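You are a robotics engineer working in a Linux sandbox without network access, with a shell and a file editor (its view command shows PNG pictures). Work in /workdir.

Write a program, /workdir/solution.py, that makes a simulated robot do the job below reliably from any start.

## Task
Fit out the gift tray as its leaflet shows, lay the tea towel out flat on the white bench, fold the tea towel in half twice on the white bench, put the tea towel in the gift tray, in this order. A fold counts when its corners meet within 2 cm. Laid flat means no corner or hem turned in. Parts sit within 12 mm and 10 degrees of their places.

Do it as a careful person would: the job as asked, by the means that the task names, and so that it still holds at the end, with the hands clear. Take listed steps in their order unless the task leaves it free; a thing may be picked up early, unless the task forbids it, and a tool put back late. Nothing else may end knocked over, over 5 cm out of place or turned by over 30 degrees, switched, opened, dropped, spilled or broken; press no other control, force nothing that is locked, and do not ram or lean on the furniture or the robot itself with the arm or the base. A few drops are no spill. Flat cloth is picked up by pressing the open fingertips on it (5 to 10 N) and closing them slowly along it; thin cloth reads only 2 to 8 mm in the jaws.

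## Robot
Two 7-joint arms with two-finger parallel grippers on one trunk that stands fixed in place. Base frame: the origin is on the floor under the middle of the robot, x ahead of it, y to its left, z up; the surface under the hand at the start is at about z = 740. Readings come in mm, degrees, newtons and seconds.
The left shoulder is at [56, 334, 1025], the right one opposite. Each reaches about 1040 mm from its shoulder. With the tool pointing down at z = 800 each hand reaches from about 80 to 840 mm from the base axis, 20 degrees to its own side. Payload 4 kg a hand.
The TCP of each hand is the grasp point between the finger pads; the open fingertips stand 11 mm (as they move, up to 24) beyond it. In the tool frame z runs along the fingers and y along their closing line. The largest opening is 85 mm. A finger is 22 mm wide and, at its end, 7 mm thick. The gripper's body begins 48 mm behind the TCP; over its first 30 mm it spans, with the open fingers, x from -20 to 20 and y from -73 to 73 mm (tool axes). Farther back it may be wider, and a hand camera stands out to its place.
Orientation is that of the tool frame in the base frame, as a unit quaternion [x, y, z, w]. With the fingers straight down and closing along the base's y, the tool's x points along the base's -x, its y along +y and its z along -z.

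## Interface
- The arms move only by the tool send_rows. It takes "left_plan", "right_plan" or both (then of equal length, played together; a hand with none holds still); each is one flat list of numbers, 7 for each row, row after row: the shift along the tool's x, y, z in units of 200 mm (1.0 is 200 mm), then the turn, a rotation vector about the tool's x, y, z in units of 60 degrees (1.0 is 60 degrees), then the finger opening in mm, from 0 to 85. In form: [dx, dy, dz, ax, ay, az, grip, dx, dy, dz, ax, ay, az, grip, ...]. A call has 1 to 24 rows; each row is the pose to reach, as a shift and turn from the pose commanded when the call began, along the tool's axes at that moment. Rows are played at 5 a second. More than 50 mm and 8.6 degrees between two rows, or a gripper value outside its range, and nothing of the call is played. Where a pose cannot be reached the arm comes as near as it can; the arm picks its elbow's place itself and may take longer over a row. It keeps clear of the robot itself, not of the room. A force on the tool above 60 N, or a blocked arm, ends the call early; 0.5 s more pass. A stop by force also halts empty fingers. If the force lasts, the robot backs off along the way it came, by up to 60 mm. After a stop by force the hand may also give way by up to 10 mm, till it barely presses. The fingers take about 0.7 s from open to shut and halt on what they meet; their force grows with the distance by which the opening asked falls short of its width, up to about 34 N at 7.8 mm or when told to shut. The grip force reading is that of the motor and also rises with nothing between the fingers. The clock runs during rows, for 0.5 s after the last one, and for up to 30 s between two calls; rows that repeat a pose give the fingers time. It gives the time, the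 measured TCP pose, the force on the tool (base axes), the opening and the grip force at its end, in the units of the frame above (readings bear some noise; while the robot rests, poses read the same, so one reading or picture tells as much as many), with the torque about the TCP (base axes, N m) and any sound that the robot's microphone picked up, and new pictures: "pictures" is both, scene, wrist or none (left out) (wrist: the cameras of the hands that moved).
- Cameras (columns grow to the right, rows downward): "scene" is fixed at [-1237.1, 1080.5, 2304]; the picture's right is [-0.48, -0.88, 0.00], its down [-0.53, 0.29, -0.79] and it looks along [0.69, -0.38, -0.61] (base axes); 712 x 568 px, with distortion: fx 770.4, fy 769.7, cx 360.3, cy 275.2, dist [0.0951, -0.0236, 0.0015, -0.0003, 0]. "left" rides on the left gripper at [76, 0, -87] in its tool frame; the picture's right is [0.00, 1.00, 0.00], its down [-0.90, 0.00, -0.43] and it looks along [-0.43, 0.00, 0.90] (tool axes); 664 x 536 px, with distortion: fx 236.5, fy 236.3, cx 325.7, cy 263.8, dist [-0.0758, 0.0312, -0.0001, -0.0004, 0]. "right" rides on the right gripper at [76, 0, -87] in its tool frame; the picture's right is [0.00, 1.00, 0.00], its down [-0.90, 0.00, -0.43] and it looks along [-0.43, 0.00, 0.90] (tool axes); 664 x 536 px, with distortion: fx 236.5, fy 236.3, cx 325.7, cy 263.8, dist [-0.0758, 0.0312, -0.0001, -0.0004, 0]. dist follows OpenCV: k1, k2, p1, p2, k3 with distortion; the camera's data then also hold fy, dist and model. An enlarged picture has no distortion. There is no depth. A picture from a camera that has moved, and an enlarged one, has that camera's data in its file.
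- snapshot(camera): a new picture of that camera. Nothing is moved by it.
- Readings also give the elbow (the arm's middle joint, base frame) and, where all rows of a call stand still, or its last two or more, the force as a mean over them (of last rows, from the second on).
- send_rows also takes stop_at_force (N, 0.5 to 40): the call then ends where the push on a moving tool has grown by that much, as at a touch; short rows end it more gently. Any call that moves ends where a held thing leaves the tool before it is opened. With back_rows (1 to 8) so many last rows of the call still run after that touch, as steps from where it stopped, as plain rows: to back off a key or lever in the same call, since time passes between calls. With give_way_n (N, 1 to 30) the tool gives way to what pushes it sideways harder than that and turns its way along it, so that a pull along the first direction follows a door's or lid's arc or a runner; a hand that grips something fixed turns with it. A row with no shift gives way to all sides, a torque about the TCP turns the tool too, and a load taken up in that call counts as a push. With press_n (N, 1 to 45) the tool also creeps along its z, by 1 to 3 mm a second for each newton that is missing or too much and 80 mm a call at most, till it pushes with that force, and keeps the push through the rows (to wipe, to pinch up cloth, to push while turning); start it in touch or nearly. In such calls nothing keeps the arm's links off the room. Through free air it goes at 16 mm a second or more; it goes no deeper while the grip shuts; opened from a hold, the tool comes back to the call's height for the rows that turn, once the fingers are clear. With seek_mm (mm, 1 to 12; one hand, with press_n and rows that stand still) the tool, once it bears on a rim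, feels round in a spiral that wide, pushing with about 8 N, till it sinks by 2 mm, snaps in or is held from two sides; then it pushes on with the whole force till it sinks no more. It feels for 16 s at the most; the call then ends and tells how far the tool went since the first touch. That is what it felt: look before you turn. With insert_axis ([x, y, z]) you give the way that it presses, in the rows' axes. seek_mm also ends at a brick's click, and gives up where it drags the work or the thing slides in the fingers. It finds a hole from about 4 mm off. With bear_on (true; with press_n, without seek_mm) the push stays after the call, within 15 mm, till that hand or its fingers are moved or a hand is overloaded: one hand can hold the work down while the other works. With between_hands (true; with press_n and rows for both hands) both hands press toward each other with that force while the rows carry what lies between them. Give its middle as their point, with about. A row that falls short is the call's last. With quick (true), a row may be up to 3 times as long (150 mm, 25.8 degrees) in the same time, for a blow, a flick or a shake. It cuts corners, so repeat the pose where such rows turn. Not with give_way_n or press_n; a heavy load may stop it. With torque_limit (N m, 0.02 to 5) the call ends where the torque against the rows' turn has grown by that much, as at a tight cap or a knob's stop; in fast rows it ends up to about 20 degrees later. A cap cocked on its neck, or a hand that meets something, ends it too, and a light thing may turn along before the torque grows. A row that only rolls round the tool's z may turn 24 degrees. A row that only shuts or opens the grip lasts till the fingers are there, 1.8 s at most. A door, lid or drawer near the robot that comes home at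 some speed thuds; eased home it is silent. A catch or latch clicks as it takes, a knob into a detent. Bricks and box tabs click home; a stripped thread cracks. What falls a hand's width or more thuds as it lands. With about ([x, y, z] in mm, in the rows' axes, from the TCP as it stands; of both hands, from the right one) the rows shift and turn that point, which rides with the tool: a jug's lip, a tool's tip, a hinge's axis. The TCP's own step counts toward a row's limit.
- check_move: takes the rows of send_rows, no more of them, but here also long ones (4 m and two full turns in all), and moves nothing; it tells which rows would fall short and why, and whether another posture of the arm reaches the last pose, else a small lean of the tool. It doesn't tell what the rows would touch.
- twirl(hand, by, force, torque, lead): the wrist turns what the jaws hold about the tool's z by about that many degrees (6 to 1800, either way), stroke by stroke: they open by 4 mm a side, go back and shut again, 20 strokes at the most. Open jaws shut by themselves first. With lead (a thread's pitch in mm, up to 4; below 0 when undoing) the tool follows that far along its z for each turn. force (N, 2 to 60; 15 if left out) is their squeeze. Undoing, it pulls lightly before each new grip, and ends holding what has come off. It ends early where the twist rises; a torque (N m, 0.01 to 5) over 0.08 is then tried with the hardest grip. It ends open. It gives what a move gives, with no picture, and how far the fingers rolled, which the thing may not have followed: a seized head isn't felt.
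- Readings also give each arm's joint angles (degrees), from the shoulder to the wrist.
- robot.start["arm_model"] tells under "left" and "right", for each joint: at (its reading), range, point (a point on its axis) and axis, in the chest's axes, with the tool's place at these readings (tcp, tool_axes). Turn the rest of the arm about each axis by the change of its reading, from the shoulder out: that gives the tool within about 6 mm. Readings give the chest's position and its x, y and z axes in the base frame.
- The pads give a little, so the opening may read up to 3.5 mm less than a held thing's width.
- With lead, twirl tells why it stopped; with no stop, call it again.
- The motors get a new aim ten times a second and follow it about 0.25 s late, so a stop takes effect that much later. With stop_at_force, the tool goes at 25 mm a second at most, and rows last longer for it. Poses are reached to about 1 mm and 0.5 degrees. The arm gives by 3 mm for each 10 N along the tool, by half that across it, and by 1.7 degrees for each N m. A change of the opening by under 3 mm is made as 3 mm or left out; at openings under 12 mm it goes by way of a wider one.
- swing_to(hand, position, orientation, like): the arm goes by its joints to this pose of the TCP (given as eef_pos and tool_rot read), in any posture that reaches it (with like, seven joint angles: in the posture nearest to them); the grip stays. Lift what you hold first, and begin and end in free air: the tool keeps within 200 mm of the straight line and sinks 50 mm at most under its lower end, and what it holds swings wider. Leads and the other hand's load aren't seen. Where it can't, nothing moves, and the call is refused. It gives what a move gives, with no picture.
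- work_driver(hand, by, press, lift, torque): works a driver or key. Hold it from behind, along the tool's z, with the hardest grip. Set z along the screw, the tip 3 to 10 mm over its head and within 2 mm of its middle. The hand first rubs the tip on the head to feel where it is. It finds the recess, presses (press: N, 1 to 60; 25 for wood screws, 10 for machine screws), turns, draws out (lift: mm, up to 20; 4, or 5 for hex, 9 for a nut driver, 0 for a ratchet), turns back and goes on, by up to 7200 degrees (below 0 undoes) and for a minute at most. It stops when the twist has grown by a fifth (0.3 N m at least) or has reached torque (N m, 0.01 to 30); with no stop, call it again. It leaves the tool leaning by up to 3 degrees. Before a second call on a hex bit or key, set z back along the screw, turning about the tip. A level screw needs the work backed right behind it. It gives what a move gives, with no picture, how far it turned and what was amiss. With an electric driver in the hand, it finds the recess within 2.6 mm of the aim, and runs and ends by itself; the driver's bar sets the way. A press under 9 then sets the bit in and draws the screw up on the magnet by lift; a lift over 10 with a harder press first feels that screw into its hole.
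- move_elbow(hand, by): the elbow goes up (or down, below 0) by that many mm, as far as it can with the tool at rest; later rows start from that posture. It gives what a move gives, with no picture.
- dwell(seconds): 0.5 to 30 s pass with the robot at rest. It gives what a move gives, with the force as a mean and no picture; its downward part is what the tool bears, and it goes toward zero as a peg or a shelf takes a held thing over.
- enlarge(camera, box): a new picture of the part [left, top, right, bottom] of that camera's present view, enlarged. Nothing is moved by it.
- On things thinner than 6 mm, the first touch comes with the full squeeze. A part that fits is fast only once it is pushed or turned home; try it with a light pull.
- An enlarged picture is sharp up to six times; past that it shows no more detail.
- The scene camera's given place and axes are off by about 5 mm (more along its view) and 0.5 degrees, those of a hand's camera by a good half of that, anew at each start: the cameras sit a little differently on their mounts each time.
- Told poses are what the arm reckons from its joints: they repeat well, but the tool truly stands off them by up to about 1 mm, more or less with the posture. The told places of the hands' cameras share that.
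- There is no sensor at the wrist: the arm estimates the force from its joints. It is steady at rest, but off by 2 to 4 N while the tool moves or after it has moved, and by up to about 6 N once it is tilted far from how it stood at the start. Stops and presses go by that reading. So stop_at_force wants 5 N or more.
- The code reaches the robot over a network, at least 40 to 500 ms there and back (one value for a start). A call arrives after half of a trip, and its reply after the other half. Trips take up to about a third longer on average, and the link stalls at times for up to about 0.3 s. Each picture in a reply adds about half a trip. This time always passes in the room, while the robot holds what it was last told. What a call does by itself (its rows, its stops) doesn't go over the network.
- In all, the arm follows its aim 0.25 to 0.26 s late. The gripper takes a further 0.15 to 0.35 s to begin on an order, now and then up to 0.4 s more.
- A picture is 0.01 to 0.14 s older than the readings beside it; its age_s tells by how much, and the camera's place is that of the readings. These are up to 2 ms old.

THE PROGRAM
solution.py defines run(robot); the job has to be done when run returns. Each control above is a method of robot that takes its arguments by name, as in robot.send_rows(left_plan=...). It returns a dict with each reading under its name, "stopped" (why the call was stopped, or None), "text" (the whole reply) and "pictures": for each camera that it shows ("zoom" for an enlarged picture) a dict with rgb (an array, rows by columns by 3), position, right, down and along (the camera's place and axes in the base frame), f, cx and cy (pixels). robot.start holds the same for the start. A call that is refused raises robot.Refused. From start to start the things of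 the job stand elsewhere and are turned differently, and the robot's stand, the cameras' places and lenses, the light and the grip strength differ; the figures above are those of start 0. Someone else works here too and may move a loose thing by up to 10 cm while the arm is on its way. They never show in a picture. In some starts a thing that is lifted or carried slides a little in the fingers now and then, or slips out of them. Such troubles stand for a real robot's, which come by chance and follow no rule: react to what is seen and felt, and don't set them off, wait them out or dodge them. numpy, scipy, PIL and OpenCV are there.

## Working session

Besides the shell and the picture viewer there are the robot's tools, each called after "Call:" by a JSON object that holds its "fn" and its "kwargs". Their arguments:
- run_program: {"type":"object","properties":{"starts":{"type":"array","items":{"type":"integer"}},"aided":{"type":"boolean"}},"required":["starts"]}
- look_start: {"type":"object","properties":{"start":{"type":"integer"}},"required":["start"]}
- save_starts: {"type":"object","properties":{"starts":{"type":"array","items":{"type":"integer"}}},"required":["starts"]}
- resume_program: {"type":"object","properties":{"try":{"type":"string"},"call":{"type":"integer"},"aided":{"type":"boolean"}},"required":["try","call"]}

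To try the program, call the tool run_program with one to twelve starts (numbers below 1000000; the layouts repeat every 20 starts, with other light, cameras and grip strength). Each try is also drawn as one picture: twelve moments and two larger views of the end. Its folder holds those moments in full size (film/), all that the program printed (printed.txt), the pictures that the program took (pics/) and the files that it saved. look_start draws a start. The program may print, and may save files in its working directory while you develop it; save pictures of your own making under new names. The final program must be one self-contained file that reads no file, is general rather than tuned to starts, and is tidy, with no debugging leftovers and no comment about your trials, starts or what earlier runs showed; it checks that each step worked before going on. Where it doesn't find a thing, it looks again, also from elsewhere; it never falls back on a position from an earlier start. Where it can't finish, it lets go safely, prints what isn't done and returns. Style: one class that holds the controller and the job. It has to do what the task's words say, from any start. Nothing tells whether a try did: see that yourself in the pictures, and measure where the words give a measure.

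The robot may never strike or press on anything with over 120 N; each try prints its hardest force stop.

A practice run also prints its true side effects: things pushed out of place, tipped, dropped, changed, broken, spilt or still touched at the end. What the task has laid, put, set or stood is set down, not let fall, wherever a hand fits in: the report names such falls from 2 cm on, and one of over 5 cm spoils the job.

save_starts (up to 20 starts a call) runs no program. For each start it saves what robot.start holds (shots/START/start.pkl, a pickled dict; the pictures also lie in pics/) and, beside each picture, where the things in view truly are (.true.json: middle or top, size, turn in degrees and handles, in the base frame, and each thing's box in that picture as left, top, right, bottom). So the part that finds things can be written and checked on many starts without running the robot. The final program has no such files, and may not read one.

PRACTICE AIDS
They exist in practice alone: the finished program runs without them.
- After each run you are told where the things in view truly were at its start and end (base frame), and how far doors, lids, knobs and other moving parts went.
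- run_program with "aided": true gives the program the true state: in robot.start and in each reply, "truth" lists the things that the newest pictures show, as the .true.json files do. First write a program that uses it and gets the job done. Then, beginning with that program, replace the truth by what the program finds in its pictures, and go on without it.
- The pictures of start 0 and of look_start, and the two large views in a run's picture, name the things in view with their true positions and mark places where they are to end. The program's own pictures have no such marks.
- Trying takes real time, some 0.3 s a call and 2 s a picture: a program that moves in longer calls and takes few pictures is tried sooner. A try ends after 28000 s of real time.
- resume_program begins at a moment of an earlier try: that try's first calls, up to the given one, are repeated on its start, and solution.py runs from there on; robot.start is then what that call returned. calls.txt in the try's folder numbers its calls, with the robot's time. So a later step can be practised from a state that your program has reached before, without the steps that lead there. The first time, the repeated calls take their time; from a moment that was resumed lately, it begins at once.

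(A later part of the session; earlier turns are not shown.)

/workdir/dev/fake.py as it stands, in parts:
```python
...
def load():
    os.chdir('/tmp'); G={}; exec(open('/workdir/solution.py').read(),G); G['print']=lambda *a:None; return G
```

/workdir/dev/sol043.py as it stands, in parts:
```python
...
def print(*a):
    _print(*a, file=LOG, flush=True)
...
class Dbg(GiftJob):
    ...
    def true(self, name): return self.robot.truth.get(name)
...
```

```bash
cd /workdir/dev; cat p/3towel.py
```

```text
    # The towel's room on the bench

    def spot(self, x, y, height=0.0):
        """A place given from the bench's near edge and from the tray's side."""
        return vec(self.edge + x, self.side + y, BENCH + height)

    def over(self, hand):
        return self.tip(hand) - self.spot(0, 0)

    def depth(self, y):
        """How far it is from the near edge to the leaflet's foot."""
        return np.polyval(self.foot, np.clip(y, 20, 370))

    def measure_bench(self):
        """Finds the tray's side, the bench's near edge and the parts board."""
        self.view_tray()
        self.side = max(self.in_tray(x, TRAY / 2 + 3, 0)[1] for x in (-TRAY / 2, TRAY / 2))
        pic = self.view((self.tray[0], self.side + 300), 1200)
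        places = raster((self.tray[0] - 150, self.side + 220), (170, 200), 1)
        lightness = np.median(np.nan_to_num(tints(pic, places, BENCH)[..., 2], nan=-2), axis=1)
        self.edge = places[np.argmax(lightness > np.percentile(lightness, 70) - 0.25), 0, 0]
        places = raster(self.spot(200, 450)[:2], (170, 200), 2)
        tint = tints(pic, places, BENCH + 6, 1)
        board = ndimage.binary_opening((tint[..., 2] < -0.55) & (tint[..., 0] < 0) & (tint[..., 1] > 0.02), iterations=3)
        self.board = places[board][:, 1].min(initial=self.side + 500) - self.side
        self.foot = vec(0, 365)

    def measure_leaflet(self, pic, cloth):
        """Finds the line where the leaflet meets the bench, beside what the towel hides of it."""
        places = raster(self.spot(330, 190)[:2], (130, 200), 2)
        groove = ndimage.gaussian_filter1d(tints(pic, places, BENCH)[..., 2], 1.0, axis=0, order=2)
        hidden = cKDTree(cloth).query(places, distance_upper_bound=10)[0] < 10
        slants, lines = straight_edge(np.where(hidden, 0.1, np.nan_to_num(groove).clip(0, 0.012) / 0.012))
        best = np.argmax(lines.max(1))
        row = np.argmax(lines[best] > 0.7 * lines.max())
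        if lines.max() > 0.35:
            self.foot = vec(slants[best], 200 + 2 * row - 190 * slants[best])

    def look(self, hand='left', leaflet=False):
        """Looks down on the bench for the towel: the places that it covers and its stripes."""
        if hand == 'left' and not self.holding('right'):
            self.park('right')
        for x, y, z in ((235, 225, 1180), (200, 150, 1200)):
            pic = self.view(self.spot(x, y - 70 * (hand == 'right'))[:2], z - 40 * (hand == 'right'), 180, BROAD, hand)
            places = raster(self.spot(210, 300)[:2], (210, 297), 1.5)
            for again in (True, False)[not leaflet:]:
                cloth, stripes = towel_in(pic, places, places[..., 0] < self.edge + self.depth(places[..., 1] - self.side) + 4)
                if again and len(cloth):
                    self.measure_leaflet(pic, cloth)
            if len(cloth):
                return cloth, stripes
        raise Stuck("the tea towel isn't on the bench")

    def clear(self, at, axes, opening):
        """Whether the hand has its fingertips over the bench and keeps off the tray, the leaflet and the parts board."""
        x, y, z = (at + hull(opening) @ axes.T - self.spot(0, 0)).T
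        tray = (y < 0) & (np.abs(x + self.edge - self.tray[0]) < TRAY / 2 + 12)
        tops = np.max([50 * tray, 2 * (x - self.depth(y)), 10 * (y > self.board - 2), 28 * (y > self.board + 25)], axis=0)
        return x[:4].min() > -6 and not np.any((tops > 0) & (z < tops))

    # Handling cloth

    def holding(self, hand):
        return self.grip[hand] == 0 and self.width(hand) > 0.8

    def hold(self, ways, **options):
        """Takes the cloth through each hand's (x, y, height, yaw[, roll]) waypoints."""
        arrived = self.move({hand: [reaching(hand, self.spot(*point[:3]), *point[3:]) for point in way]
                             for hand, way in ways.items()}, **options)
        if not arrived or not all(map(self.holding, ways)):
            raise Stuck("the tea towel was lost on the way")

    def touching(self, hand, place, yaws, opening=46):
        """Pose with both open fingertips just over place, leaning as little as arm and room allow; None if there is none."""
        for yaw in yaws:
            for lean in sorted(range(-34, 35, 2), key=abs):
                at, axes = pose(vec(place, BENCH + 2 + 11 * abs(heading(lean)[1])), yaw, lean)
                if strain(hand, at, axes, 704) < 2 and abs(twist(hand, at, axes)) < 135 and self.clear(at, axes, opening):
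                    return at, axes, opening

    def at_corner(self, hand, corner, opening=46):
        """Pose for pinching up a corner with the fingers closing along its first hem, or None."""
        point, closing, ridge = corner
        yaw = wrapped(ridge, 180 + bearing(point - SHOULDER[hand][:2]), 180)
        for inset in opening / 2 + vec(13, 23, 33):
            touch = self.touching(hand, point + inset * heading(closing) + STRIPE * heading(ridge), (yaw, yaw + 180), opening)
            if touch:
                return touch

    def press(self, poses, force=9):
        """Sets each hand's open fingertips down at its pose."""
        if not all(poses.values()):
            raise Stuck("the tea towel lies out of reach")
        middle = np.mean([at for at, _, _ in poses.values()], axis=0)
        if not self.move({hand: [(at + 75 * UP + 25 * unit(at - middle), axes, opening), (at - 6 * axes[:, 2], axes)]
                          for hand, (at, axes, opening) in poses.items()}):
            raise Stuck("the hands don't get at the tea towel")
        self.play({hand: [self.shifted(hand, 0)] * 7 for hand in poses}, press_n=force)
        self.yaw.update({hand: bearing(self.axes[hand][:, 1]) - 90 for hand in poses})

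    def pinch(self, poses):
        """Pinches up the cloth under each hand's pose; tells whether all hands hold it."""
        self.press(poses)
        self.play({hand: [self.shifted(hand, 0, self.grip[hand] * max(0, k) / 7) for k in range(6, -2, -1)] for hand in poses}, press_n=9)
        return all(map(self.holding, poses))

    def pinch_corners(self, corners):
        for opening in (46, 52):
            if self.pinch({hand: self.at_corner(hand, corner, opening) for hand, corner in corners.items()}):
                return
            corners = {hand: corner for hand, corner in corners.items() if not self.holding(hand)}
            self.release(*corners)
        raise Stuck("a corner of the tea towel wasn't pinched up")

    def release(self, *hands, opening=42, rise=15, back=0):
        self.play({hand: [self.shifted(hand, 0, opening)] * 2 for hand in hands})
        ways = {hand: [self.shifted(hand, rise * UP - back * self.axes[hand][:, 2]), self.shifted(hand, 90 * UP - back * self.axes[hand][:, 2])]
                for hand in hands}
        if not self.move(ways):
            self.move({hand: way[1:] for hand, way in ways.items()})

    def put_down(self):
        """Sets down in the middle of the towel's room whatever the hands still hold, and takes them away."""
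        hands = [hand for hand in HANDS if self.holding(hand)]
        self.move({hand: [self.shifted(hand, 0, 0 if hand in hands else 42)] * 2
                   + [self.shifted(hand, UP * max(0, 130 - self.over(hand)[2]))] for hand in HANDS})
        for hand in HANDS:
            if hand not in hands and self.axes[hand][2, 2] > -0.4:
                self.go(hand, self.shifted(hand, 150 * UP))
                self.swing(hand, *self.abreast(hand, 270))
            if hand not in hands and (hand == 'right' or hands):
                self.park(hand)
        if hands:
            half = np.clip(self.apart() / 2, 95, 130) * (len(hands) - 1)
            self.move({hand: [self.abreast(hand, half, 220)] for hand in hands})
            self.move({hand: [reaching(hand, self.spot(190, 220 + SIDE[hand] * half, height), FACING[hand]) for height in (480, 30)]
                       for hand in hands})
            self.release(*hands)

    def apart(self):
        return np.linalg.norm(self.tip('left') - self.tip('right'))

    def stretch(self, most):
        """Draws the hands apart till the cloth between them is taut; tells how far apart they may be."""
        middle, line = (self.tip('left') + self.tip('right')) / 2, unit(self.tip('left') - self.tip('right'))
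        pulls, span = [], self.apart()
        while True:
            pulls.append((vec(self.reply['right_wrist_force']) - self.reply['left_wrist_force']) @ line / 2)
            if pulls[-1] - min(pulls) > 2.7 or span > most or not all(map(self.holding, HANDS)):
                return span - 7
            span += 8
            self.move({hand: [self.shifted(hand, middle + SIDE[hand] * span / 2 * line - self.tip(hand))] for hand in HANDS}, rest=1)

    def draw_pair(self, way, y, span, **options):
        """Takes the middle of the line between the hands through (x, height) waypoints."""
        self.hold({hand: [(x, y + SIDE[hand] * span / 2, height, self.yaw[hand]) for x, height in way] for hand in HANDS}, **options)

    def settle(self):
        self.read(self.robot.dwell(seconds=1.5))

    # Getting hold of a long hem

    def abreast(self, hand, out=140, y=275):
        return reaching(hand, vec(480, y + SIDE[hand] * out, 1280), FACING[hand])

    def lift_heap(self, cloth, stripes):
        """Pinches up with the left hand the sharpest corner that it can get at, or else any part of the towel."""
        corners = [(point, *hems[::order]) for point, *hems in tips(cloth, stripes) for order in (1, -1)
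                   if point[0] < self.edge + self.depth(point[1] - self.side) - 25]
        inner = cloth[np.argsort(np.linalg.norm(cloth - self.spot(165, 230)[:2], axis=1))[::300]]
        corners += [(point - (STRIPE, 30), 90, 0) for point in inner]
        self.pinch_corners({'left': next((corner for corner in corners if self.at_corner('left', corner)), corners[0])})
        self.hold({'left': [(*self.over('left')[:2], 100, self.yaw['left'])]})
        self.go('left', self.abreast('left'))

    def lowest_point(self, holder):
        """Brings the hanging towel's lowest point to the height of the other hand's camera and finds it from two sides."""
        hand, (place, way, _, asides) = OTHER[holder], HANGING[holder]
        eyes, points = [], []
        for _ in range(10):
            eye = vec(place + asides[0] * heading(way + 90) - 280 * heading(way), EYE - CAMERA[0])
            self.go(hand, level(eye, way + 12 * (asides[0] > 100), CAMERA[2]), rest=2)
            if not self.holding(holder):
                break
            pic = self.picture(hand)
            point = hanging_tip(pic, place, way, min(asides[0] - 20, 140) if hand == 'right' else 140)
            rise = min(-60 if point is None else 45 if point[2] < EYE + 8 else EYE + 30 - point[2], HIGHEST - self.tip(holder)[2])
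            if point is None or abs(rise) > 20 and not points:
                eyes, points = [], []
                self.go(holder, self.shifted(holder, rise * UP), step=25)
                continue
            eyes, points, asides = eyes[-1:] + [pic['position']], points[-1:] + [point], asides[::-1]
            if len(points) == 2 and np.linalg.norm(crossing(eyes, points)[:2] - place) < 150:
                return crossing(eyes, points)
        raise Stuck("the hanging tea towel's lowest corner wasn't seen")

    def take_lowest(self, holder, height):
        """Lets the towel hang from one hand and grips its lowest corner with the other; tells how far down that was."""
        hand, (place, way, joints, _) = OTHER[holder], HANGING[holder]
        self.go(hand, (*self.abreast(hand, 270), 85))
        self.swing(hand, *level(vec(place, 1090), way, 200), joints)
        hang = pose(vec(place, height), 180 + bearing(place - SHOULDER[holder][:2]) - 90 * SIDE[holder], 0, 75 * SIDE[holder])
        if holder == 'left':
            self.go(holder, hang)
        else:
            self.swing(holder, *hang, (49, 15, 0, 50, 0, 40, 90))
        self.settle()
        for _ in range(3):
            corner = self.lowest_point(holder) + 20 * UP
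            self.go(hand, level(corner - 45 * UP, way, 60), level(corner - 25 * UP, way, 10), level(corner, way, -4), step=25, rest=1)
            self.play({hand: [self.shifted(hand, 0, 0)] * 5})
            if self.holding(hand):
                length = np.linalg.norm(self.at['left'] - self.at['right'])
                self.move({hand: [self.abreast(hand)] for hand in HANDS})
                return length
            self.go(hand, self.shifted(hand, -40 * (UP + self.axes[hand][:, 2]), 85))
        raise Stuck("the hanging tea towel's lowest corner wasn't gripped")

    def take_diagonal(self):
        """Goes hand after hand to the lowest corner till the hands hold opposite corners; tells how far these are apart."""
        holder = 'left'
        for count in range(5):
            length = self.take_lowest(holder, HIGHEST if count else 1450)
            if not all(map(self.holding, HANDS)):
                break
            if count and length > 472 - 10 * count:
                return length
            self.play({holder: [self.shifted(holder, 0, 60)] * 4})
            holder = OTHER[holder]
        raise Stuck("opposite corners of the tea towel weren't found")

    def take_hem(self, span):
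        """Lays the towel down doubled along its diagonal and gets hold of both ends of the long hem that lies on top."""
        far, self.yaw = min(370, self.depth(200), self.depth(370)) - 5, dict(FACING)
        self.draw_pair([(far, 310)], 35 + span / 2, span - 10, rest=2)
        span = self.stretch(500)
        self.draw_pair([(far, 268), (far - 60, 235), (90, 60)], 35 + span / 2, span, step=28)
        self.hold({'left': [(70, 35 + span, 40, FACING['left'])], 'right': [(70, 35, 14, FACING['right'])]})
        self.release('right')
        cloth, stripes = self.look('right', leaflet=True)
        if sum(extent(stripe) ** 2 * np.sign(np.subtract(*ends(stripe))[0]) for stripe in stripes[:4]) < 0:
            self.pinch_corners({'right': outermost(cloth, stripes, -30)})
            return
        self.pinch_corners({'right': outermost(cloth, stripes, -100)})
        self.release('left')
        self.pinch_corners({'left': outermost(cloth[cloth[:, 0] > self.edge + 135], stripes, 30)})

    # Laying the towel out

    def lay_by_hem(self, way):
        """Lets the towel hang from its held hem and lays it down, away from the robot (way 1) or toward it (-1)."""
        room, middle = min(self.depth(0), self.depth(TOWEL[1]), 345), min(self.board + 19, 500) / 2
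        turn = 90 - bearing(self.tip('left') - self.tip('right'))
        lifts = {hand: (*self.over(hand)[:2], 70, self.yaw[hand]) for hand in HANDS}
        self.yaw = {hand: yaw + turn * (yaw != FACING[hand]) for hand, yaw in self.yaw.items()}
        start, span = -16 if way > 0 else room - 10, min(self.apart() - 5, 395)
        self.hold({hand: [lifts[hand], (170, middle + SIDE[hand] * span / 2, 375, self.yaw[hand])] for hand in HANDS}, rest=2)
        span = self.stretch(420)
        self.draw_pair([(start, 340)], middle, span, step=28)
        self.settle()
        if way < 0:
            self.draw_pair([(start - 10, 317), (start - 105, 265), (65, 60), (45, 24)], middle, span, step=28)
            return self.release(*HANDS)
        # The free hem goes down past the bench's edge, so that it is drawn up onto the bench and can't turn in.
        end = min(room - 6, 335) - STRIPE
        self.draw_pair([(start, 255), (start + 70, 240), (end - 25, 45), (end, 24)], middle, span, step=28)
        poses = {hand: self.touching(hand, self.tip(hand)[:2] - (0, 9 * SIDE[hand]), [self.yaw[hand]], 40) for hand in HANDS}
        if all(poses.values()) and self.move({hand: [(at - 3 * axes[:, 2], axes)] for hand, (at, axes, _) in poses.items()}):
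            self.play({hand: [self.shifted(hand, vec(0, SIDE[hand] * out, 0), opening)
                              for opening, out in ((0, 0), (0, 0), (14, 0), (28, 4), (42, 10), (42, 18), (42, 24), (42, 26))]
                       for hand in HANDS}, press_n=4)
        self.release(*HANDS)

    def smooth(self, corners, slack):
        """Strokes the corners of a long hem outward, to draw out the pleats that the fingers have left."""
        self.press({hand: self.touching(hand, point + 12 * heading(along) + STRIPE * heading(across), [wrapped(across, 180, 180)], 0)
                    for hand, (point, along, across) in corners.items()}, 5)
        self.play({hand: [self.shifted(hand, vec(-share * (slack / 2 + 3) * heading(along), 0)) for share in (0.25, 0.5, 0.75, 1, 1)]
                   for hand, (_, along, _) in corners.items()}, press_n=5)
        self.move({hand: [self.shifted(hand, 90 * UP, 0)] for hand in HANDS})

    def spread(self):
        """Lays the towel out flat; gives its stripes."""
        lays, smoothed = 0, 2
        for count in range(40):
            cloth, stripes = self.look(leaflet=count < 2)
            hems = sorted((stripe for stripe in stripes[:2] if extent(stripe) > 280), key=lambda stripe: -stripe[:, 0].mean())
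            flaws = [flaw(cloth, hem) for hem in hems]
            laid = len(hems) == 2 and lies_square(hems) and flaws[1] < 8
            if laid and flaws[0] < 5 + 1.5 * smoothed:
                return hems
            try:
                if laid and flaws[0] < 26 and smoothed < 2:
                    smoothed += 1
                    self.smooth(hem_corners(cloth, hems[0])[0], TOWEL[1] - 3 - extent(hems[0]))
                    continue
                for hem, fault in list(zip(hems, flaws))[int(laid and lays % 3 == 2):] * (lays < 5):
                    corners, beyond = hem_corners(cloth, hem)
                    if fault < 30 and all(self.at_corner(hand, corners[hand]) for hand in HANDS):
                        lays, smoothed = lays + 1, 0
                        self.pinch_corners(corners)
                        self.lay_by_hem(-1 if beyond else 1)
                        break
                else:
                    lays = 0
                    self.lift_heap(cloth, stripes)
                    self.take_hem(self.take_diagonal())
                    self.lay_by_hem(-1)
            except Stuck as trouble:
                self.note(trouble)
                self.put_down()
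        raise Stuck("the tea towel isn't laid flat")

    # Folding the towel and putting it away

    def folded(self, size):
        """Looks at the folded towel; gives the places that it covers."""
        cloth, _ = self.look()
        cloth = cloth[cloth[:, 1] > self.side + 24]
        excess = oblong(cloth)[1] - size
        if excess.max() > 13 or excess.min() < -20:
            raise Stuck("the tea towel's corners don't meet")
        return cloth

    def fold_once(self, hems):
        """Lifts the flat towel by the middles of its long hems and lays it down doubled."""
        points = np.array([ends(hem) for hem in hems])
        turn = bearing((points[:, 0] - points[:, 1]).sum(0)) - 90
        # The half that comes to lie on top creeps forward as it is laid, so it is made the shorter one.
        far, close = points.mean(1) + 5.5 * heading(turn + 90)
        if not self.pinch({'left': self.touching('left', far, [turn + 180]),
                           'right': self.touching('right', close, [turn + 180]) or self.touching('right', close + 17 * heading(turn), [turn + 270])}):
            raise Stuck("the tea towel's hems weren't pinched up")
        (x, y, _), span = (self.over('left') + self.over('right')) / 2, self.apart()
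        way = [(y, 60), (300, 245), (260, 200), (110, 60), (85, 12)]
        self.hold({hand: [(x - 6 + SIDE[hand] * span / 2, y, z, self.yaw[hand] - turn) for y, z in way] for hand in HANDS}, step=25)
        self.release(*HANDS)
        return self.folded((TOWEL[0], TOWEL[1] / 2))

    def pinch_doubled(self, sides, turn):
        return self.pinch({hand: self.touching(hand, side - SIDE[hand] * 12 * heading(turn + 90), [270 + turn]) for hand, side in sides.items()})

    def fold_again(self, cloth):
        """Lifts the doubled towel by its middle line and lays it down with the new fold toward the tray."""
        middle, _, turn, _ = oblong(cloth)
        middle = middle - 2 * heading(turn)
        along = (cloth[np.abs((cloth - middle) @ heading(turn)) < 25] - middle) @ heading(turn + 90)
        if not self.pinch_doubled({hand: middle + end * heading(turn + 90) for hand, end in zip(HANDS, (along.max(), along.min()))}, turn):
            raise Stuck("the doubled tea towel wasn't pinched up")
        start, half, tray = vec((self.over('left') + self.over('right'))[:2] / 2, turn), self.apart() / 2, self.tray[0] - self.edge
        way = [(*start, 50, 0)] + [(*(start + share * ((tray, 110, -90) - start)), 190, 0) for share in np.linspace(0, 1, 7)]
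        way += [(tray, y, -90, z, roll) for y, z, roll in ((330, 165, 35), (330, 165, 35), (275, 125, 40), (195, 55, 45), (155, 18, 45))]
        self.hold({hand: [(*(vec(x, y) + SIDE[hand] * half * heading(angle + 90)), z,
                           self.yaw[hand] - turn + angle, roll * (abs(self.yaw[hand] % 360 - 270) < 45)) for x, y, angle, z, roll in way]
                   for hand in HANDS}, step=25, rest=1)
        self.release(*HANDS, opening=30, rise=6, back=35)
        return self.folded((TOWEL[1] / 2, TOWEL[0] / 2))

    def stow(self, cloth):
        """Scoops the folded towel up by its last fold and lays it in the tray's wide bay."""
        middle, size, turn, _ = oblong(cloth)
        folds = {hand: middle + SIDE[hand] * 88 * heading(turn) - size[1] / 2 * heading(turn + 90) for hand in HANDS}

        def scoop(*steps):
            return {hand: [scooping(hand, vec(folds[hand] + (0, y), BENCH + z), opening) for y, z, opening in steps] for hand in HANDS}
        self.move({hand: [(way[0][0] + (25 * SIDE[hand], 0, 0), *way[0][1:]), way[1]] for hand, way in scoop((-12, 120, 46), (-12, 50, 46)).items()}, rest=1)
        self.move(scoop((-12, 1, 46)), step=15, rest=1)
        self.move(scoop((35, 0.5, 46)), step=10, rest=1)
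        self.play(scoop(*[(35, 1, opening) for opening in (36, 26, 16, 0, 0)]))
        ways = {}
        for hand in HANDS:
            x, y = folds[hand] - self.spot(0, 0)[:2]
            ways[hand] = [(x, y + 60, 70, 180, 35), (x, y + 60, 215, 180, 20)]
            for y, z, roll in ((100, 215, 5), (-106, 205, -10), (-106, 145, -10), (-85, 115, -12), (-20, 52, -22), (5, 24, -24)):
                ways[hand].append((*(self.in_tray(SIDE[hand] * 88, y, BENCH + z) - self.spot(0, 0)), 180 + self.skew, roll - 6 * SIDE[hand]))
        self.hold(ways, step=25, rest=1)
        self.release(*HANDS, opening=34, rise=25, back=15)
```

```bash
cd /workdir/dev; cat fbase.py var.py g2.py dbg.py; echo ------; cat t37.py; echo -----; cat lk.py
```

```text
T0, LIMIT = time.time(), 2700
def pairs(c): return [int(np.linalg.norm(c[i] - c[j])) for i, j in ((0, 1), (3, 2), (0, 3), (1, 2), (0, 2), (1, 3))]
def ints(a): return str(np.array(a).astype(int).tolist()).replace(' ', '')
class T(Dbg):
    fails = 0
    def note(self, e):
        print('#%d !! %s' % (self.robot.calls, e)); self.fails += 1
        if self.fails > 3: raise SystemExit
    def tc(self): return np.array(self.true('tea towel')['own_corners']) - self.spot(0, 0)
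    def joints(self, h): return h[0] + ints(self.reply[h + '_joint angles'])
    def look(self, hand='left', leaflet=False):
        cloth, stripes = super().look(hand, leaflet); m, s, a, g = oblong(cloth); t = self.true('tea towel'); c = self.tc()
        print('#%d t%d look%s' % (self.robot.calls, self.robot.t, hand[0]), ints(s), 'a%.0f' % a, ['%d/%d' % (extent(p), flaw(cloth, p)) for p in stripes[:2] if extent(p) > 100], '|', t['lies_open'], ints(c), ints(pairs(c)))
        return cloth, stripes
    def press(self, poses, force=9):
        super().press(poses, force); self.z = {h: self.over(h)[2] for h in poses}
    def pinch(self, poses):
        r = super().pinch(poses)
        print('#%d   pinch' % self.robot.calls, *['%s %s y%d l%d z%.0f w%.1f' % (h[0], ints(self.over(h)[:2]), self.yaw[h] % 360, np.degrees(np.arccos(min(1, -self.axes[h][2, 2]))), self.z[h], self.width(h)) for h in poses])
        return r
    def swing(self, hand, at, axes, like=None):
        r = super().swing(hand, at, axes, like)
        if not r or like is not None and np.abs(np.subtract(like, self.reply[hand + '_joint angles'])).max() > 35: print('      swing', r, self.joints(hand))
        return r
    def lowest_point(self, holder):
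        try: p = super().lowest_point(holder)
        except Stuck as e:
            if not self.holding(holder): raise
            p = None
        c = self.tc() + self.spot(0, 0); low = c[np.argmin(c[:, 2])]
        print('#%d t%d  low' % (self.robot.calls, self.robot.t), holder[0], 'z%d' % self.tip(holder)[2], 'err', None if p is None else ints(p - low), ints(low - self.tip(holder)))
        return low if p is None or np.linalg.norm(p - low) > 60 else p
    def take_lowest(self, holder, height):
        r = super().take_lowest(holder, height)
        print('#%d   grab L%d' % (self.robot.calls, r), 'w%.1f' % self.width(OTHER[holder])); return r
    def stretch(self, b):
        a = self.apart(); r = super().stretch(b); print('      stretch %d -> %d' % (a, r)); return r
    def lay_by_hem(self, way):
        print('      LAY', way); super().lay_by_hem(way)
    def smooth(self, c, slack):
        print('      SMOOTH %d' % slack); super().smooth(c, slack)
VARIANTS = {305: 0, 640: 1, 413: 2, 299: 0, 350: 2, 428: 2, 248: 0, 297: 1, 322: 2, 300: 0, 437: 1}
LIMIT = 1900
class X(T):
    def folded(self, size):
        try: return super().folded(size)
        except Stuck as e:
            print('      (%s)' % e); cloth, _ = GiftJob.look(self); cloth = cloth[cloth[:, 1] > self.side + 24]
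            if np.abs(oblong(cloth)[1] - size).max() > 60: raise
            return cloth
    def snap(self, tag, *hands):
        for h in hands: self.robot.tag = tag; self.robot.enlarge(camera=h, box=[166, 200, 486, 440])
    def close(self, hands, force=9, n=7):
        self.play({h: [self.shifted(h, 0, self.grip[h] * max(0, k) / n) for k in range(n - 1, -2, -1)] for h in hands}, press_n=force)
    def edge_pinch(self, side, turn):
        out = heading(turn + 90); inner = side - 48 * out
        def at(o, z=BENCH + 4): return (*pose(vec(inner + o / 2 * out, z), 180 + turn, 0, -5 - 7 * (1 - o / 54)), o)
        self.press({'left': at(54)}); z = self.tip('left')[2]
        self.play({'left': [at(o, z) for o in (*np.linspace(54, 0, 10)[1:], 0)]}, press_n=9)
        print('#%d   EDGE z%.1f w%.1f' % (self.robot.calls, z - BENCH, self.width('left')))
    def trial(self, place, opening, force, lean, n):
        at, axes = pose(vec(place, BENCH + 4 + 11 * abs(heading(lean)[1])), 270, lean)
        self.press({'left': (at, axes, opening)}, force); self.close(['left'], force, n); w = self.width('left')
        print('#%d   TRIAL o%d f%d l%d n%d z%.1f w%.1f' % (self.robot.calls, opening, force, lean, n, self.z['left'], w))
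        self.play({'left': [self.shifted('left', 0, opening * k / 5) for k in (1, 2, 3, 4, 5, 5)]}, press_n=force)
        self.go('left', self.shifted('left', 40 * UP))
    def pinch_doubled(self, sides, turn):
        out = heading(turn + 90); print('VARIANT', self.variant)
        right = self.touching('right', sides['right'] + 10 * out, [270 + turn])
        if self.variant == 0:
            self.edge_pinch(sides['left'], turn)
            right = (*pose(vec(sides['right'] + 10 * out, BENCH + 4), 270 + turn, 8), 46)
            self.pinch({'right': right})
        elif self.variant == 1:
            self.press({'left': self.touching('left', sides['left'] - 22 * out, [270 + turn])}, 6)
            self.play({'left': [self.shifted('left', vec(-30 * s * out, 0)) for s in (0.2, 0.4, 0.6, 0.8, 1, 1)]}, press_n=6)
            self.go('left', self.shifted('left', 60 * UP)); self.snap('exposed', 'left')
            self.pinch({'left': (*pose(vec(sides['left'] - 24 * out, BENCH + 4), 270 + turn, -10), 46), 'right': right})
        else:
            middle = (sides['left'] + sides['right']) / 2
            kinds = [(46, 20, 0, 7), (72, 9, 0, 9), (46, 4, 0, 7), (46, 9, -20, 7), (72, 20, 0, 2), (46, 9, 0, 7)]
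            for k, i in enumerate(self.rng.permutation(6)):
                self.trial(middle + (k % 2 * 2 - 1) * 75 * heading(turn) + (65, 0, -65)[k // 2] * out, *kinds[i])
            self.go('left', self.shifted('left', 60 * UP)); self.snap('tried', 'left')
            self.pinch({'left': self.touching('left', sides['left'] - 11 * out, [270 + turn]), 'right': right})
        self.move({h: [self.shifted(h, 50 * UP)] for h in HANDS}, rest=2); self.snap('lifted', *HANDS)
        return all(map(self.holding, HANDS))
def run(robot):
    j = X(robot); j.rng = np.random.default_rng(int(j.at['left'][0] * 10)); j.variant = VARIANTS.get(int(j.at['left'][1]), 0)
    j.survey(); j.measure_bench(); print('END bench', int(j.edge), int(j.side), j.board, j.variant)
    try:
        for _ in range(3):
            hems = j.spread(); print('FLAT foot', j.foot * (100, 1))
            try:
                cloth = j.fold_once(hems); print('FOLD1')
                cloth = j.fold_again(cloth); print('FOLD2')
                j.stow(cloth); j.park('right'); j.view_tray(); print('STOWED', pairs(j.tc()), ints(j.tc() + j.spot(0, 0) - vec(j.tray, 744)))
                return
            except Stuck as e:
                j.note(e); j.put_down()
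    except Stuck as e: print('STUCK', e)
    except SystemExit: pass

import pickle, time, sys
np.set_printoptions(precision=1, suppress=True, linewidth=200)
LOG = open('log.txt', 'w')
_print = print
def print(*a):
    _print(*a, file=LOG, flush=True)
SHORT = {'purple card divider': 'div', 'pink notelet box': 'pink', 'blue seal box': 'blue', 'yellow peg box': 'yellow', 'gift tray': 'tray', 'tea towel': 'towel', 'gift set leaflet': 'leaflet', 'gift parts board': 'board'}
class Spy:
    def __init__(self, robot):
        self.r = robot; self.start = robot.start; self.Refused = robot.Refused; self.truth = {}; self.n = 0; self.tag = ''; self.calls = 0; self.job = None; self.t = 0
        self.take(robot.start)
    def take(self, r):
        self.t = r.get('t', self.t)
        for t in r.get('truth') or []:
            if 'centre' in t:
                o = self.truth.get(t['name'])
                if o and t['name'] != 'tea towel' and (np.linalg.norm(np.subtract(o['centre'], t['centre'])) > 2.5 or abs(o['tilt'] - t['tilt']) > 2):
                    print('      [%s %s y%d t%d]' % (SHORT.get(t['name']), np.array(t['centre'], int), t['yaw'], t['tilt']))
                self.truth[t['name']] = t
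    def __getattr__(self, name):
        f = getattr(self.r, name)
        def call(**k):
            try: r = f(**k)
            except self.Refused as e:
                print('   refused', name, str(e)[:200]); raise
            self.take(r); self.calls += 1
            if time.time() - T0 > LIMIT: print("TIME UP"); raise SystemExit
            if r.get('stopped'): print('   #%d stopped:' % self.calls, r['stopped'][:110].split("; the comm")[0][8:])
            for cam, p in (r.get('pictures') or {}).items():
                self.n += 1
                q = dict(p); q['rgb'] = cv2.imencode('.jpg', np.ascontiguousarray(p['rgb']), [cv2.IMWRITE_JPEG_QUALITY, 98, cv2.IMWRITE_JPEG_SAMPLING_FACTOR, cv2.IMWRITE_JPEG_SAMPLING_FACTOR_444])[1]
                keep = {a: b for a, b in vars(self.job).items() if a not in ('robot', 'reply')}
                pickle.dump(dict(pic=q, truth=dict(self.truth), tag=self.tag, args=k, job=keep, call=self.calls), open('cap%03d_%s.pkl' % (self.n, self.tag), 'wb'))
            return r
        return call
def brief(x):
    if isinstance(x, (tuple, list)): return '(' + ' '.join(brief(y) for y in x) + ')'
    if isinstance(x, dict): return '{..}' if 'rgb' in x or len(x) > 4 else '{' + ' '.join('%s:%s' % (k[0], brief(v)) for k, v in x.items()) + '}'
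    if isinstance(x, np.ndarray): return str(x) if x.size < 5 else 'R(y%.1f t%.0f)' % (bearing(x[:, 0]), np.degrees(np.arccos(min(1, abs(x[2, 2]))))) if x.shape == (3, 3) else str(x.round().astype(int).tolist()) if x.size <= 12 else 'arr'
    if isinstance(x, (float, np.floating)): return '%.1f' % x
    return str(x)[:60]
class Dbg(GiftJob):
    def __init__(self, robot):
        super().__init__(Spy(robot)); self.robot.job = self
    def true(self, name): return self.robot.truth.get(name)
    def picture(self, hand, box=None):
        f = sys._getframe(1)
        while f.f_code.co_name in ('view', '<listcomp>', 'traced', 'overviews'): f = f.f_back
        self.robot.tag = f.f_code.co_name.replace('_', '')
        return super().picture(hand, box)
    def scene(self, tag):
        self.robot.tag = tag; self.robot.snapshot(camera='scene')
    def show(self, tag, h):
        s = self.reply
        print('#%d' % self.robot.calls, tag, 't', s['t'], h[0], self.tip(h).round(1), 'F', s[h + '_wrist_force'], 'w', s[h + '_grip_width'], 'gf', s[h + '_grasp_force'])
    def play(self, paths, **o):
        ok = super().play(paths, **o)
        if not ok and not self.reply['stopped']:
            for h, p in paths.items(): print('   #%d short' % self.robot.calls, h, self.at[h].round(), 'for', p[-1][0].round(), np.round(self.reply[h + '_joint angles']))
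        return ok
    def corners(self):
        t = self.true('tea towel')
        if not t: return
        c = np.array(t['own_corners'])
        print('     true', c.astype(int).tolist(), t['lies_open'], 'top', t['top_z'])
        return c
def trace(*names):
    for n in names:
        def make(n):
            f = getattr(Dbg, n)
            def traced(self, *a, **k):
                r = f(self, *a, **k)
                print('#%d t%d' % (self.robot.calls, self.robot.t), n, brief(a)[:110], '->', brief(r)[:150], *(('tray', self.tray, brief(self.skew)) if n in ('rim_seen', 'survey') else ()))
                return r
            setattr(Dbg, n, traced)
        make(n)
T0, LIMIT = time.time(), 2400
------
from fake import *
import itertools
G=load()
for n,((tx,ty,depth),keep) in enumerate(itertools.product(LAYOUTS,HANDS)):
    r=Fake(); j=G['X'](r); j.variant=n%3; j.rng=np.random.default_rng(0)
    j.tray=vec(tx,ty); j.edge,j.side,j.board,j.foot=tx-199,ty+135,470,vec(0,depth)
    for h in HANDS: j.swing(h,*PARKED[h])
    r.truth=[dict(name='tea towel',centre=[0,0,0],own_corners=[[530,260,1040],[500,0,1200],[560,0,1100],[530,0,1350]],lies_open=.3,top_z=0,tilt=0,yaw=0)]; j.robot.take(dict(truth=r.truth))
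    ap=(299,370) if keep=='right' else (299,205)
    tri=np.array([(70,35),(70,535),ap]); pts=raster((200,300),(200,290),2).reshape(-1,2); pts=pts[[cv2.pointPolygonTest(np.float32(tri),tuple(map(float,p)),False)>0 for p in pts[:]]]
    k=vec(70,35) if keep=='right' else vec(70,535); d=unit(k-ap); nn=heading(bearing(d)+90); nn*=-np.sign(nn[0])
    st=np.array([ap+d*s+nn*(18+w) for s in range(0,400,2) for w in (-3,0,3)])
    O=j.spot(0,0)[:2]
    q=[(rect(j,(200,260),(150,150)),[]),(pts+O,[st+O]),flat(j,(150,240),l=405),(lambda f:(f[0],f[1][::-1]))(flat(j,(min(depth-160,170),240),l=415)),flat(j,(min(depth-160,184),245),l=420),flat(j,(min(depth-160,184),245)),
       (rect(j,(170,193),(313,216)),[]),(rect(j,(199,230),(216,156)),[])]
    def look(hand='left',leaflet=False):
        if hand=='left' and not j.holding('right'): j.park('right')
        j.go(hand,(*reaching(hand,j.spot(159,225-70*(hand=='right'),330-40*(hand=='right')),180),85)); 
        if len(q)>2 and sys._getframe(1).f_code.co_name=='folded': del q[:-2]
        return q.pop(0)
    j.look=look; j.measure_bench=lambda:0; j.view_tray=lambda:0; j.survey=lambda:0
    def picture(hand,box=None): return dict(position=j.at[hand]+j.axes[hand]@CAMERA)
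    j.picture=picture
    def ht(pic,place,way,lm):
        h='left' if way>0 else 'right'; z=j.tip(h)[2]-(380 if h=='left' else 470); return vec(place,z) if z<1077 else None
    G['hanging_tip']=ht
    def note(e): print('NOTE',e)
    j.note=note
    j.lowest_point=lambda h:G['GiftJob'].lowest_point(j,h)
    try:
        hems=j.spread(); c=j.fold_once(hems); c=j.fold_again(c); j.stow(c)
    except G['Stuck'] as e: print('STUCK',e)
    print(tx,ty,depth,keep,j.variant,int(r.r['t']),len(q),*r.bad.items())
-----
import sys
from caps import *
ims=[];lab=[]
D=sum([caps(p+'/cap*look*') for p in sys.argv[1].split(',')],[])
if len(sys.argv)>2: D=eval('D'+sys.argv[2]) if sys.argv[2][0]=='[' else [d for d in D if d['call'] in eval(sys.argv[2])]
cols=int(sys.argv[3]) if len(sys.argv)>3 else 5
for d in D:
    q=pic_of(d); j=d['job']; P=raster((j["edge"]+210,j["side"]+300),(210,298),1.5)
    cl,st=towel_in(q,P,P[...,0]<j["edge"]+np.polyval(j["foot"] if j["foot"][1]!=290 else (0,400),np.clip(P[...,1]-j["side"],20,370))+4); im=ortho(q,P,743).copy()
    def px(p): return tuple(int(v) for v in np.round((p-P[0,0])/1.5)[::-1])
    if len(cl):
        m=np.zeros(P.shape[:2],bool); m[tuple(np.round((cl-P[0,0])/1.5).astype(int).T)]=1; im[m&~ndimage.binary_erosion(m)]=(255,0,0)
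    for c in d['truth']['tea towel']['own_corners']: cv2.circle(im,px(vec(c[:2])),4,(0,120,255),1)
    fc=tips(cl,st) if len(cl) else []; fc=[c for c in fc if c[0][0]<j['edge']+370]
    for i,c in enumerate(fc[:4]):
        cv2.line(im,px(c[0]),px(c[0]+36*heading(c[1])),(0,200,0) if i==0 else (255,160,0),2); cv2.line(im,px(c[0]),px(c[0]+18*heading(c[2])),(0,200,0) if i==0 else (255,160,0),2)
    ims.append(im[::-1,::-1]); lab.append(name(d)[3:].split('/')[0]+' #%d '%d['call']+' '.join('%d'%flaw(cl,p) for p in st[:2] if extent(p)>380))
sheet(ims[:30],cols,1600//cols,labels=lab)
```

```bash
cd /workdir; cat dev/fake.py | head -80; python3 - <<'E'
import json,glob,numpy as np
for s in range(20):
    f=glob.glob(f'/workdir/shots/{s}/pics/*scene*.true.json')
    if not f: continue
    d=json.load(open(f[0])); d=d if isinstance(d,list) else d.get('things',d)
    T={t['name']:t for t in d}
    if s==0: print(T['gift set leaflet'])
    tr=T['gift tray']['centre']; l=T.get('gift set leaflet')
    print(s,np.round(tr[:2]),'leaflet',np.round(np.array(l['centre'])[:2]-(tr[0]-199,tr[1]+135)),l.get('size'),l['yaw'])
E
```

```text
"""Ideal robot that follows rows; reports poses that the arm model finds hard."""
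import sys,pickle,os,numpy as np
from caps import *
START=pickle.load(open('/workdir/shots/0/start.pkl','rb'))
class Fake:
    class Refused(Exception): pass
    def __init__(s):
        s.start=dict(START); s.r={k:v for k,v in START.items()}; s.r['stopped']=None; s.r['pictures']={}; s.r['t']=0; s.bad={}; s.truth=[]
        s.r['right_elbow']=[0,0,2000]; s.r['left_joint angles']=s.r['right_joint angles']=[0,20,0,0,0,0,0]
    def where(s):
        f=sys._getframe(2); n=[]
        while f: n.append((f.f_code.co_name,f.f_lineno)); f=f.f_back
        n=[a for a in n if a[0] not in ('call','play','move','go','hold','traced','<module>','<listcomp>','<dictcomp>','draw_pair')]
        return '%s:%d'%n[0]
    def send_rows(s,**k):
        for h in HANDS:
            if h+'_plan' not in k: continue
            rows=np.reshape(k[h+'_plan'],(-1,7)); at=vec(s.r[h+'_eef_pos']); R=Rotation.from_quat(s.r[h+'_tool_rot']).as_matrix(); pa,pR=at,R; q=3 if k.get('quick') else 1
            assert len(rows)<=24
            for r in rows:
                a,A=at+R@r[:3]*200,R@turned(r[3:6]*60)
                assert np.linalg.norm(a-pa)<=50*q and np.degrees(Rotation.from_matrix(pR.T@A).magnitude())<=8.6*q and 0<=r[6]<=85,(s.where(),a-pa,r[6]); pa,pR=a,A
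                v,tw=strain(h,a,A,704),twist(h,a,A)
                if v>15 or abs(tw)>150 or a[2]<745: key=(s.where(),h[0]); s.bad[key]=max(s.bad.get(key,(0,)),(int(v),int(tw),a.astype(int).tolist()))
            s.r[h+'_eef_pos'],s.r[h+'_tool_rot'],s.r[h+'_grip_width']=a,Rotation.from_matrix(A).as_quat(),max(r[6],2.5)
        s.r['t']+=len(rows)/5+0.8
        return dict(s.r)
    def swing_to(s,hand,position,orientation,like=None): s.r[hand+'_eef_pos'],s.r[hand+'_tool_rot']=position,orientation; return dict(s.r)
    def dwell(s,seconds): s.r['t']+=seconds; return dict(s.r)
    def move_elbow(s,**k): return dict(s.r)
    def snapshot(s,camera): return dict(s.r,truth=[dict(t) for t in s.truth],pictures={})
    def enlarge(s,camera,box): return s.snapshot(camera)
def rect(j,c,size,a=0):
    g=raster((0,0),np.array(size)/2,2).reshape(-1,2); return j.spot(*c)[:2]+g[:,:1]*heading(a)+g[:,1:]*heading(a+90)
def flat(j,c,a=0,l=433): return rect(j,c,(313,l),a),[rect(j,np.array(c)+k*138.5*heading(a),(6,l),a) for k in (-1,1)]
LAYOUTS=((380,-130,340),(380,20,370),(430,-130,330),(430,-30,340),(480,-80,400),(480,20,345))
def load():
    os.chdir('/tmp'); G={}; exec(open('/workdir/solution.py').read(),G); G['print']=lambda *a:None; return G
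{'name': 'gift set leaflet', 'centre': [752.0, 215.0, 873.0], 'size': [420.0, 193.0, 265.0], 'yaw': -77.0, 'tilt': 0, 'foot_top_z': [740.0, 1005.0], 'box': [233, 159, 365, 291]}
0 [430. -80.] leaflet [521. 160.] [420.0, 193.0, 265.0] -77.0
1 [ 380. -130.] leaflet [493. 238.] [420.0, 193.0, 265.0] -102.0Traceback (most recent call last):
  File "<stdin>", line 9, in <module>
TypeError: 'NoneType' object is not subscriptable
```

```bash
cd /workdir; python3 - <<'E'
import json,glob,numpy as np
for s in range(20):
    T={}
    for f in glob.glob(f'/workdir/shots/{s}/pics/*.true.json'):
        d=json.load(open(f)); d=d if isinstance(d,list) else d.get('things',d)
        T.update({t['name']:t for t in d if 'centre' in t})
    tr=T['gift tray']['centre']; l=T.get('gift set leaflet')
    if l is None: print(s,np.round(tr[:2]),'none'); continue
    c=np.array(l['centre'])[:2]-(tr[0]-199,tr[1]+135); a=np.radians(l['yaw']); u=np.array([np.cos(a),np.sin(a)]); n=np.array([-u[1],u[0]])
    print(s,np.round(tr[:2]),'leaflet',np.round(c),l['yaw'],'foot ends',np.round(c-96*n+210*u),np.round(c-96*n-210*u))
E
```

```text
0 [430. -80.] leaflet [521. 160.] -77.0 foot ends [475. -66.] [380. 343.]
1 [ 380. -130.] leaflet [493. 238.] -102.0 foot ends [355.  53.] [443. 463.]
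2 [380. -30.] none
3 [380.  20.] leaflet [502. 228.] -98.0 foot ends [378.  33.] [436. 449.]
4 [430. -80.] leaflet [485.  99.] -95.0 foot ends [ 371. -102.] [408. 317.]
5 [480. -80.] leaflet [524. 166.] -99.0 foot ends [396. -26.] [462. 388.]
6 [ 380. -130.] leaflet [500. 158.] -74.0 foot ends [466. -70.] [350. 333.]
7 [ 380. -130.] leaflet [484. 104.] -90.0 foot ends [ 388. -106.] [388. 314.]
8 [ 430. -130.] leaflet [450. 232.] -87.0 foot ends [365.  17.] [343. 437.]
9 [380.  20.] leaflet [477. 222.] -98.0 foot ends [353.  27.] [411. 443.]
10 [380. -30.] leaflet [488. 182.] -78.0 foot ends [438. -43.] [350. 367.]
11 [480. -80.] leaflet [524.  57.] -87.0 foot ends [ 439. -158.] [417. 262.]
12 [ 430. -130.] leaflet [481. 166.] -98.0 foot ends [357. -29.] [415. 387.]
13 [ 430. -130.] leaflet [519. 172.] -82.0 foot ends [453. -49.] [395. 367.]
14 [ 380. -130.] leaflet [504. 138.] -95.0 foot ends [390. -63.] [427. 356.]
15 [480.  20.] none
16 [430. -30.] leaflet [429. 256.] -91.0 foot ends [329.  48.] [337. 468.]
17 [ 430. -130.] leaflet [515. 213.] -104.0 foot ends [371.  32.] [473. 440.]
18 [ 380. -130.] leaflet [481.  74.] -91.0 foot ends [ 381. -134.] [389. 286.]
19 [380. -30.] leaflet [496. 213.] -89.0 foot ends [404.   1.] [396. 421.]
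```

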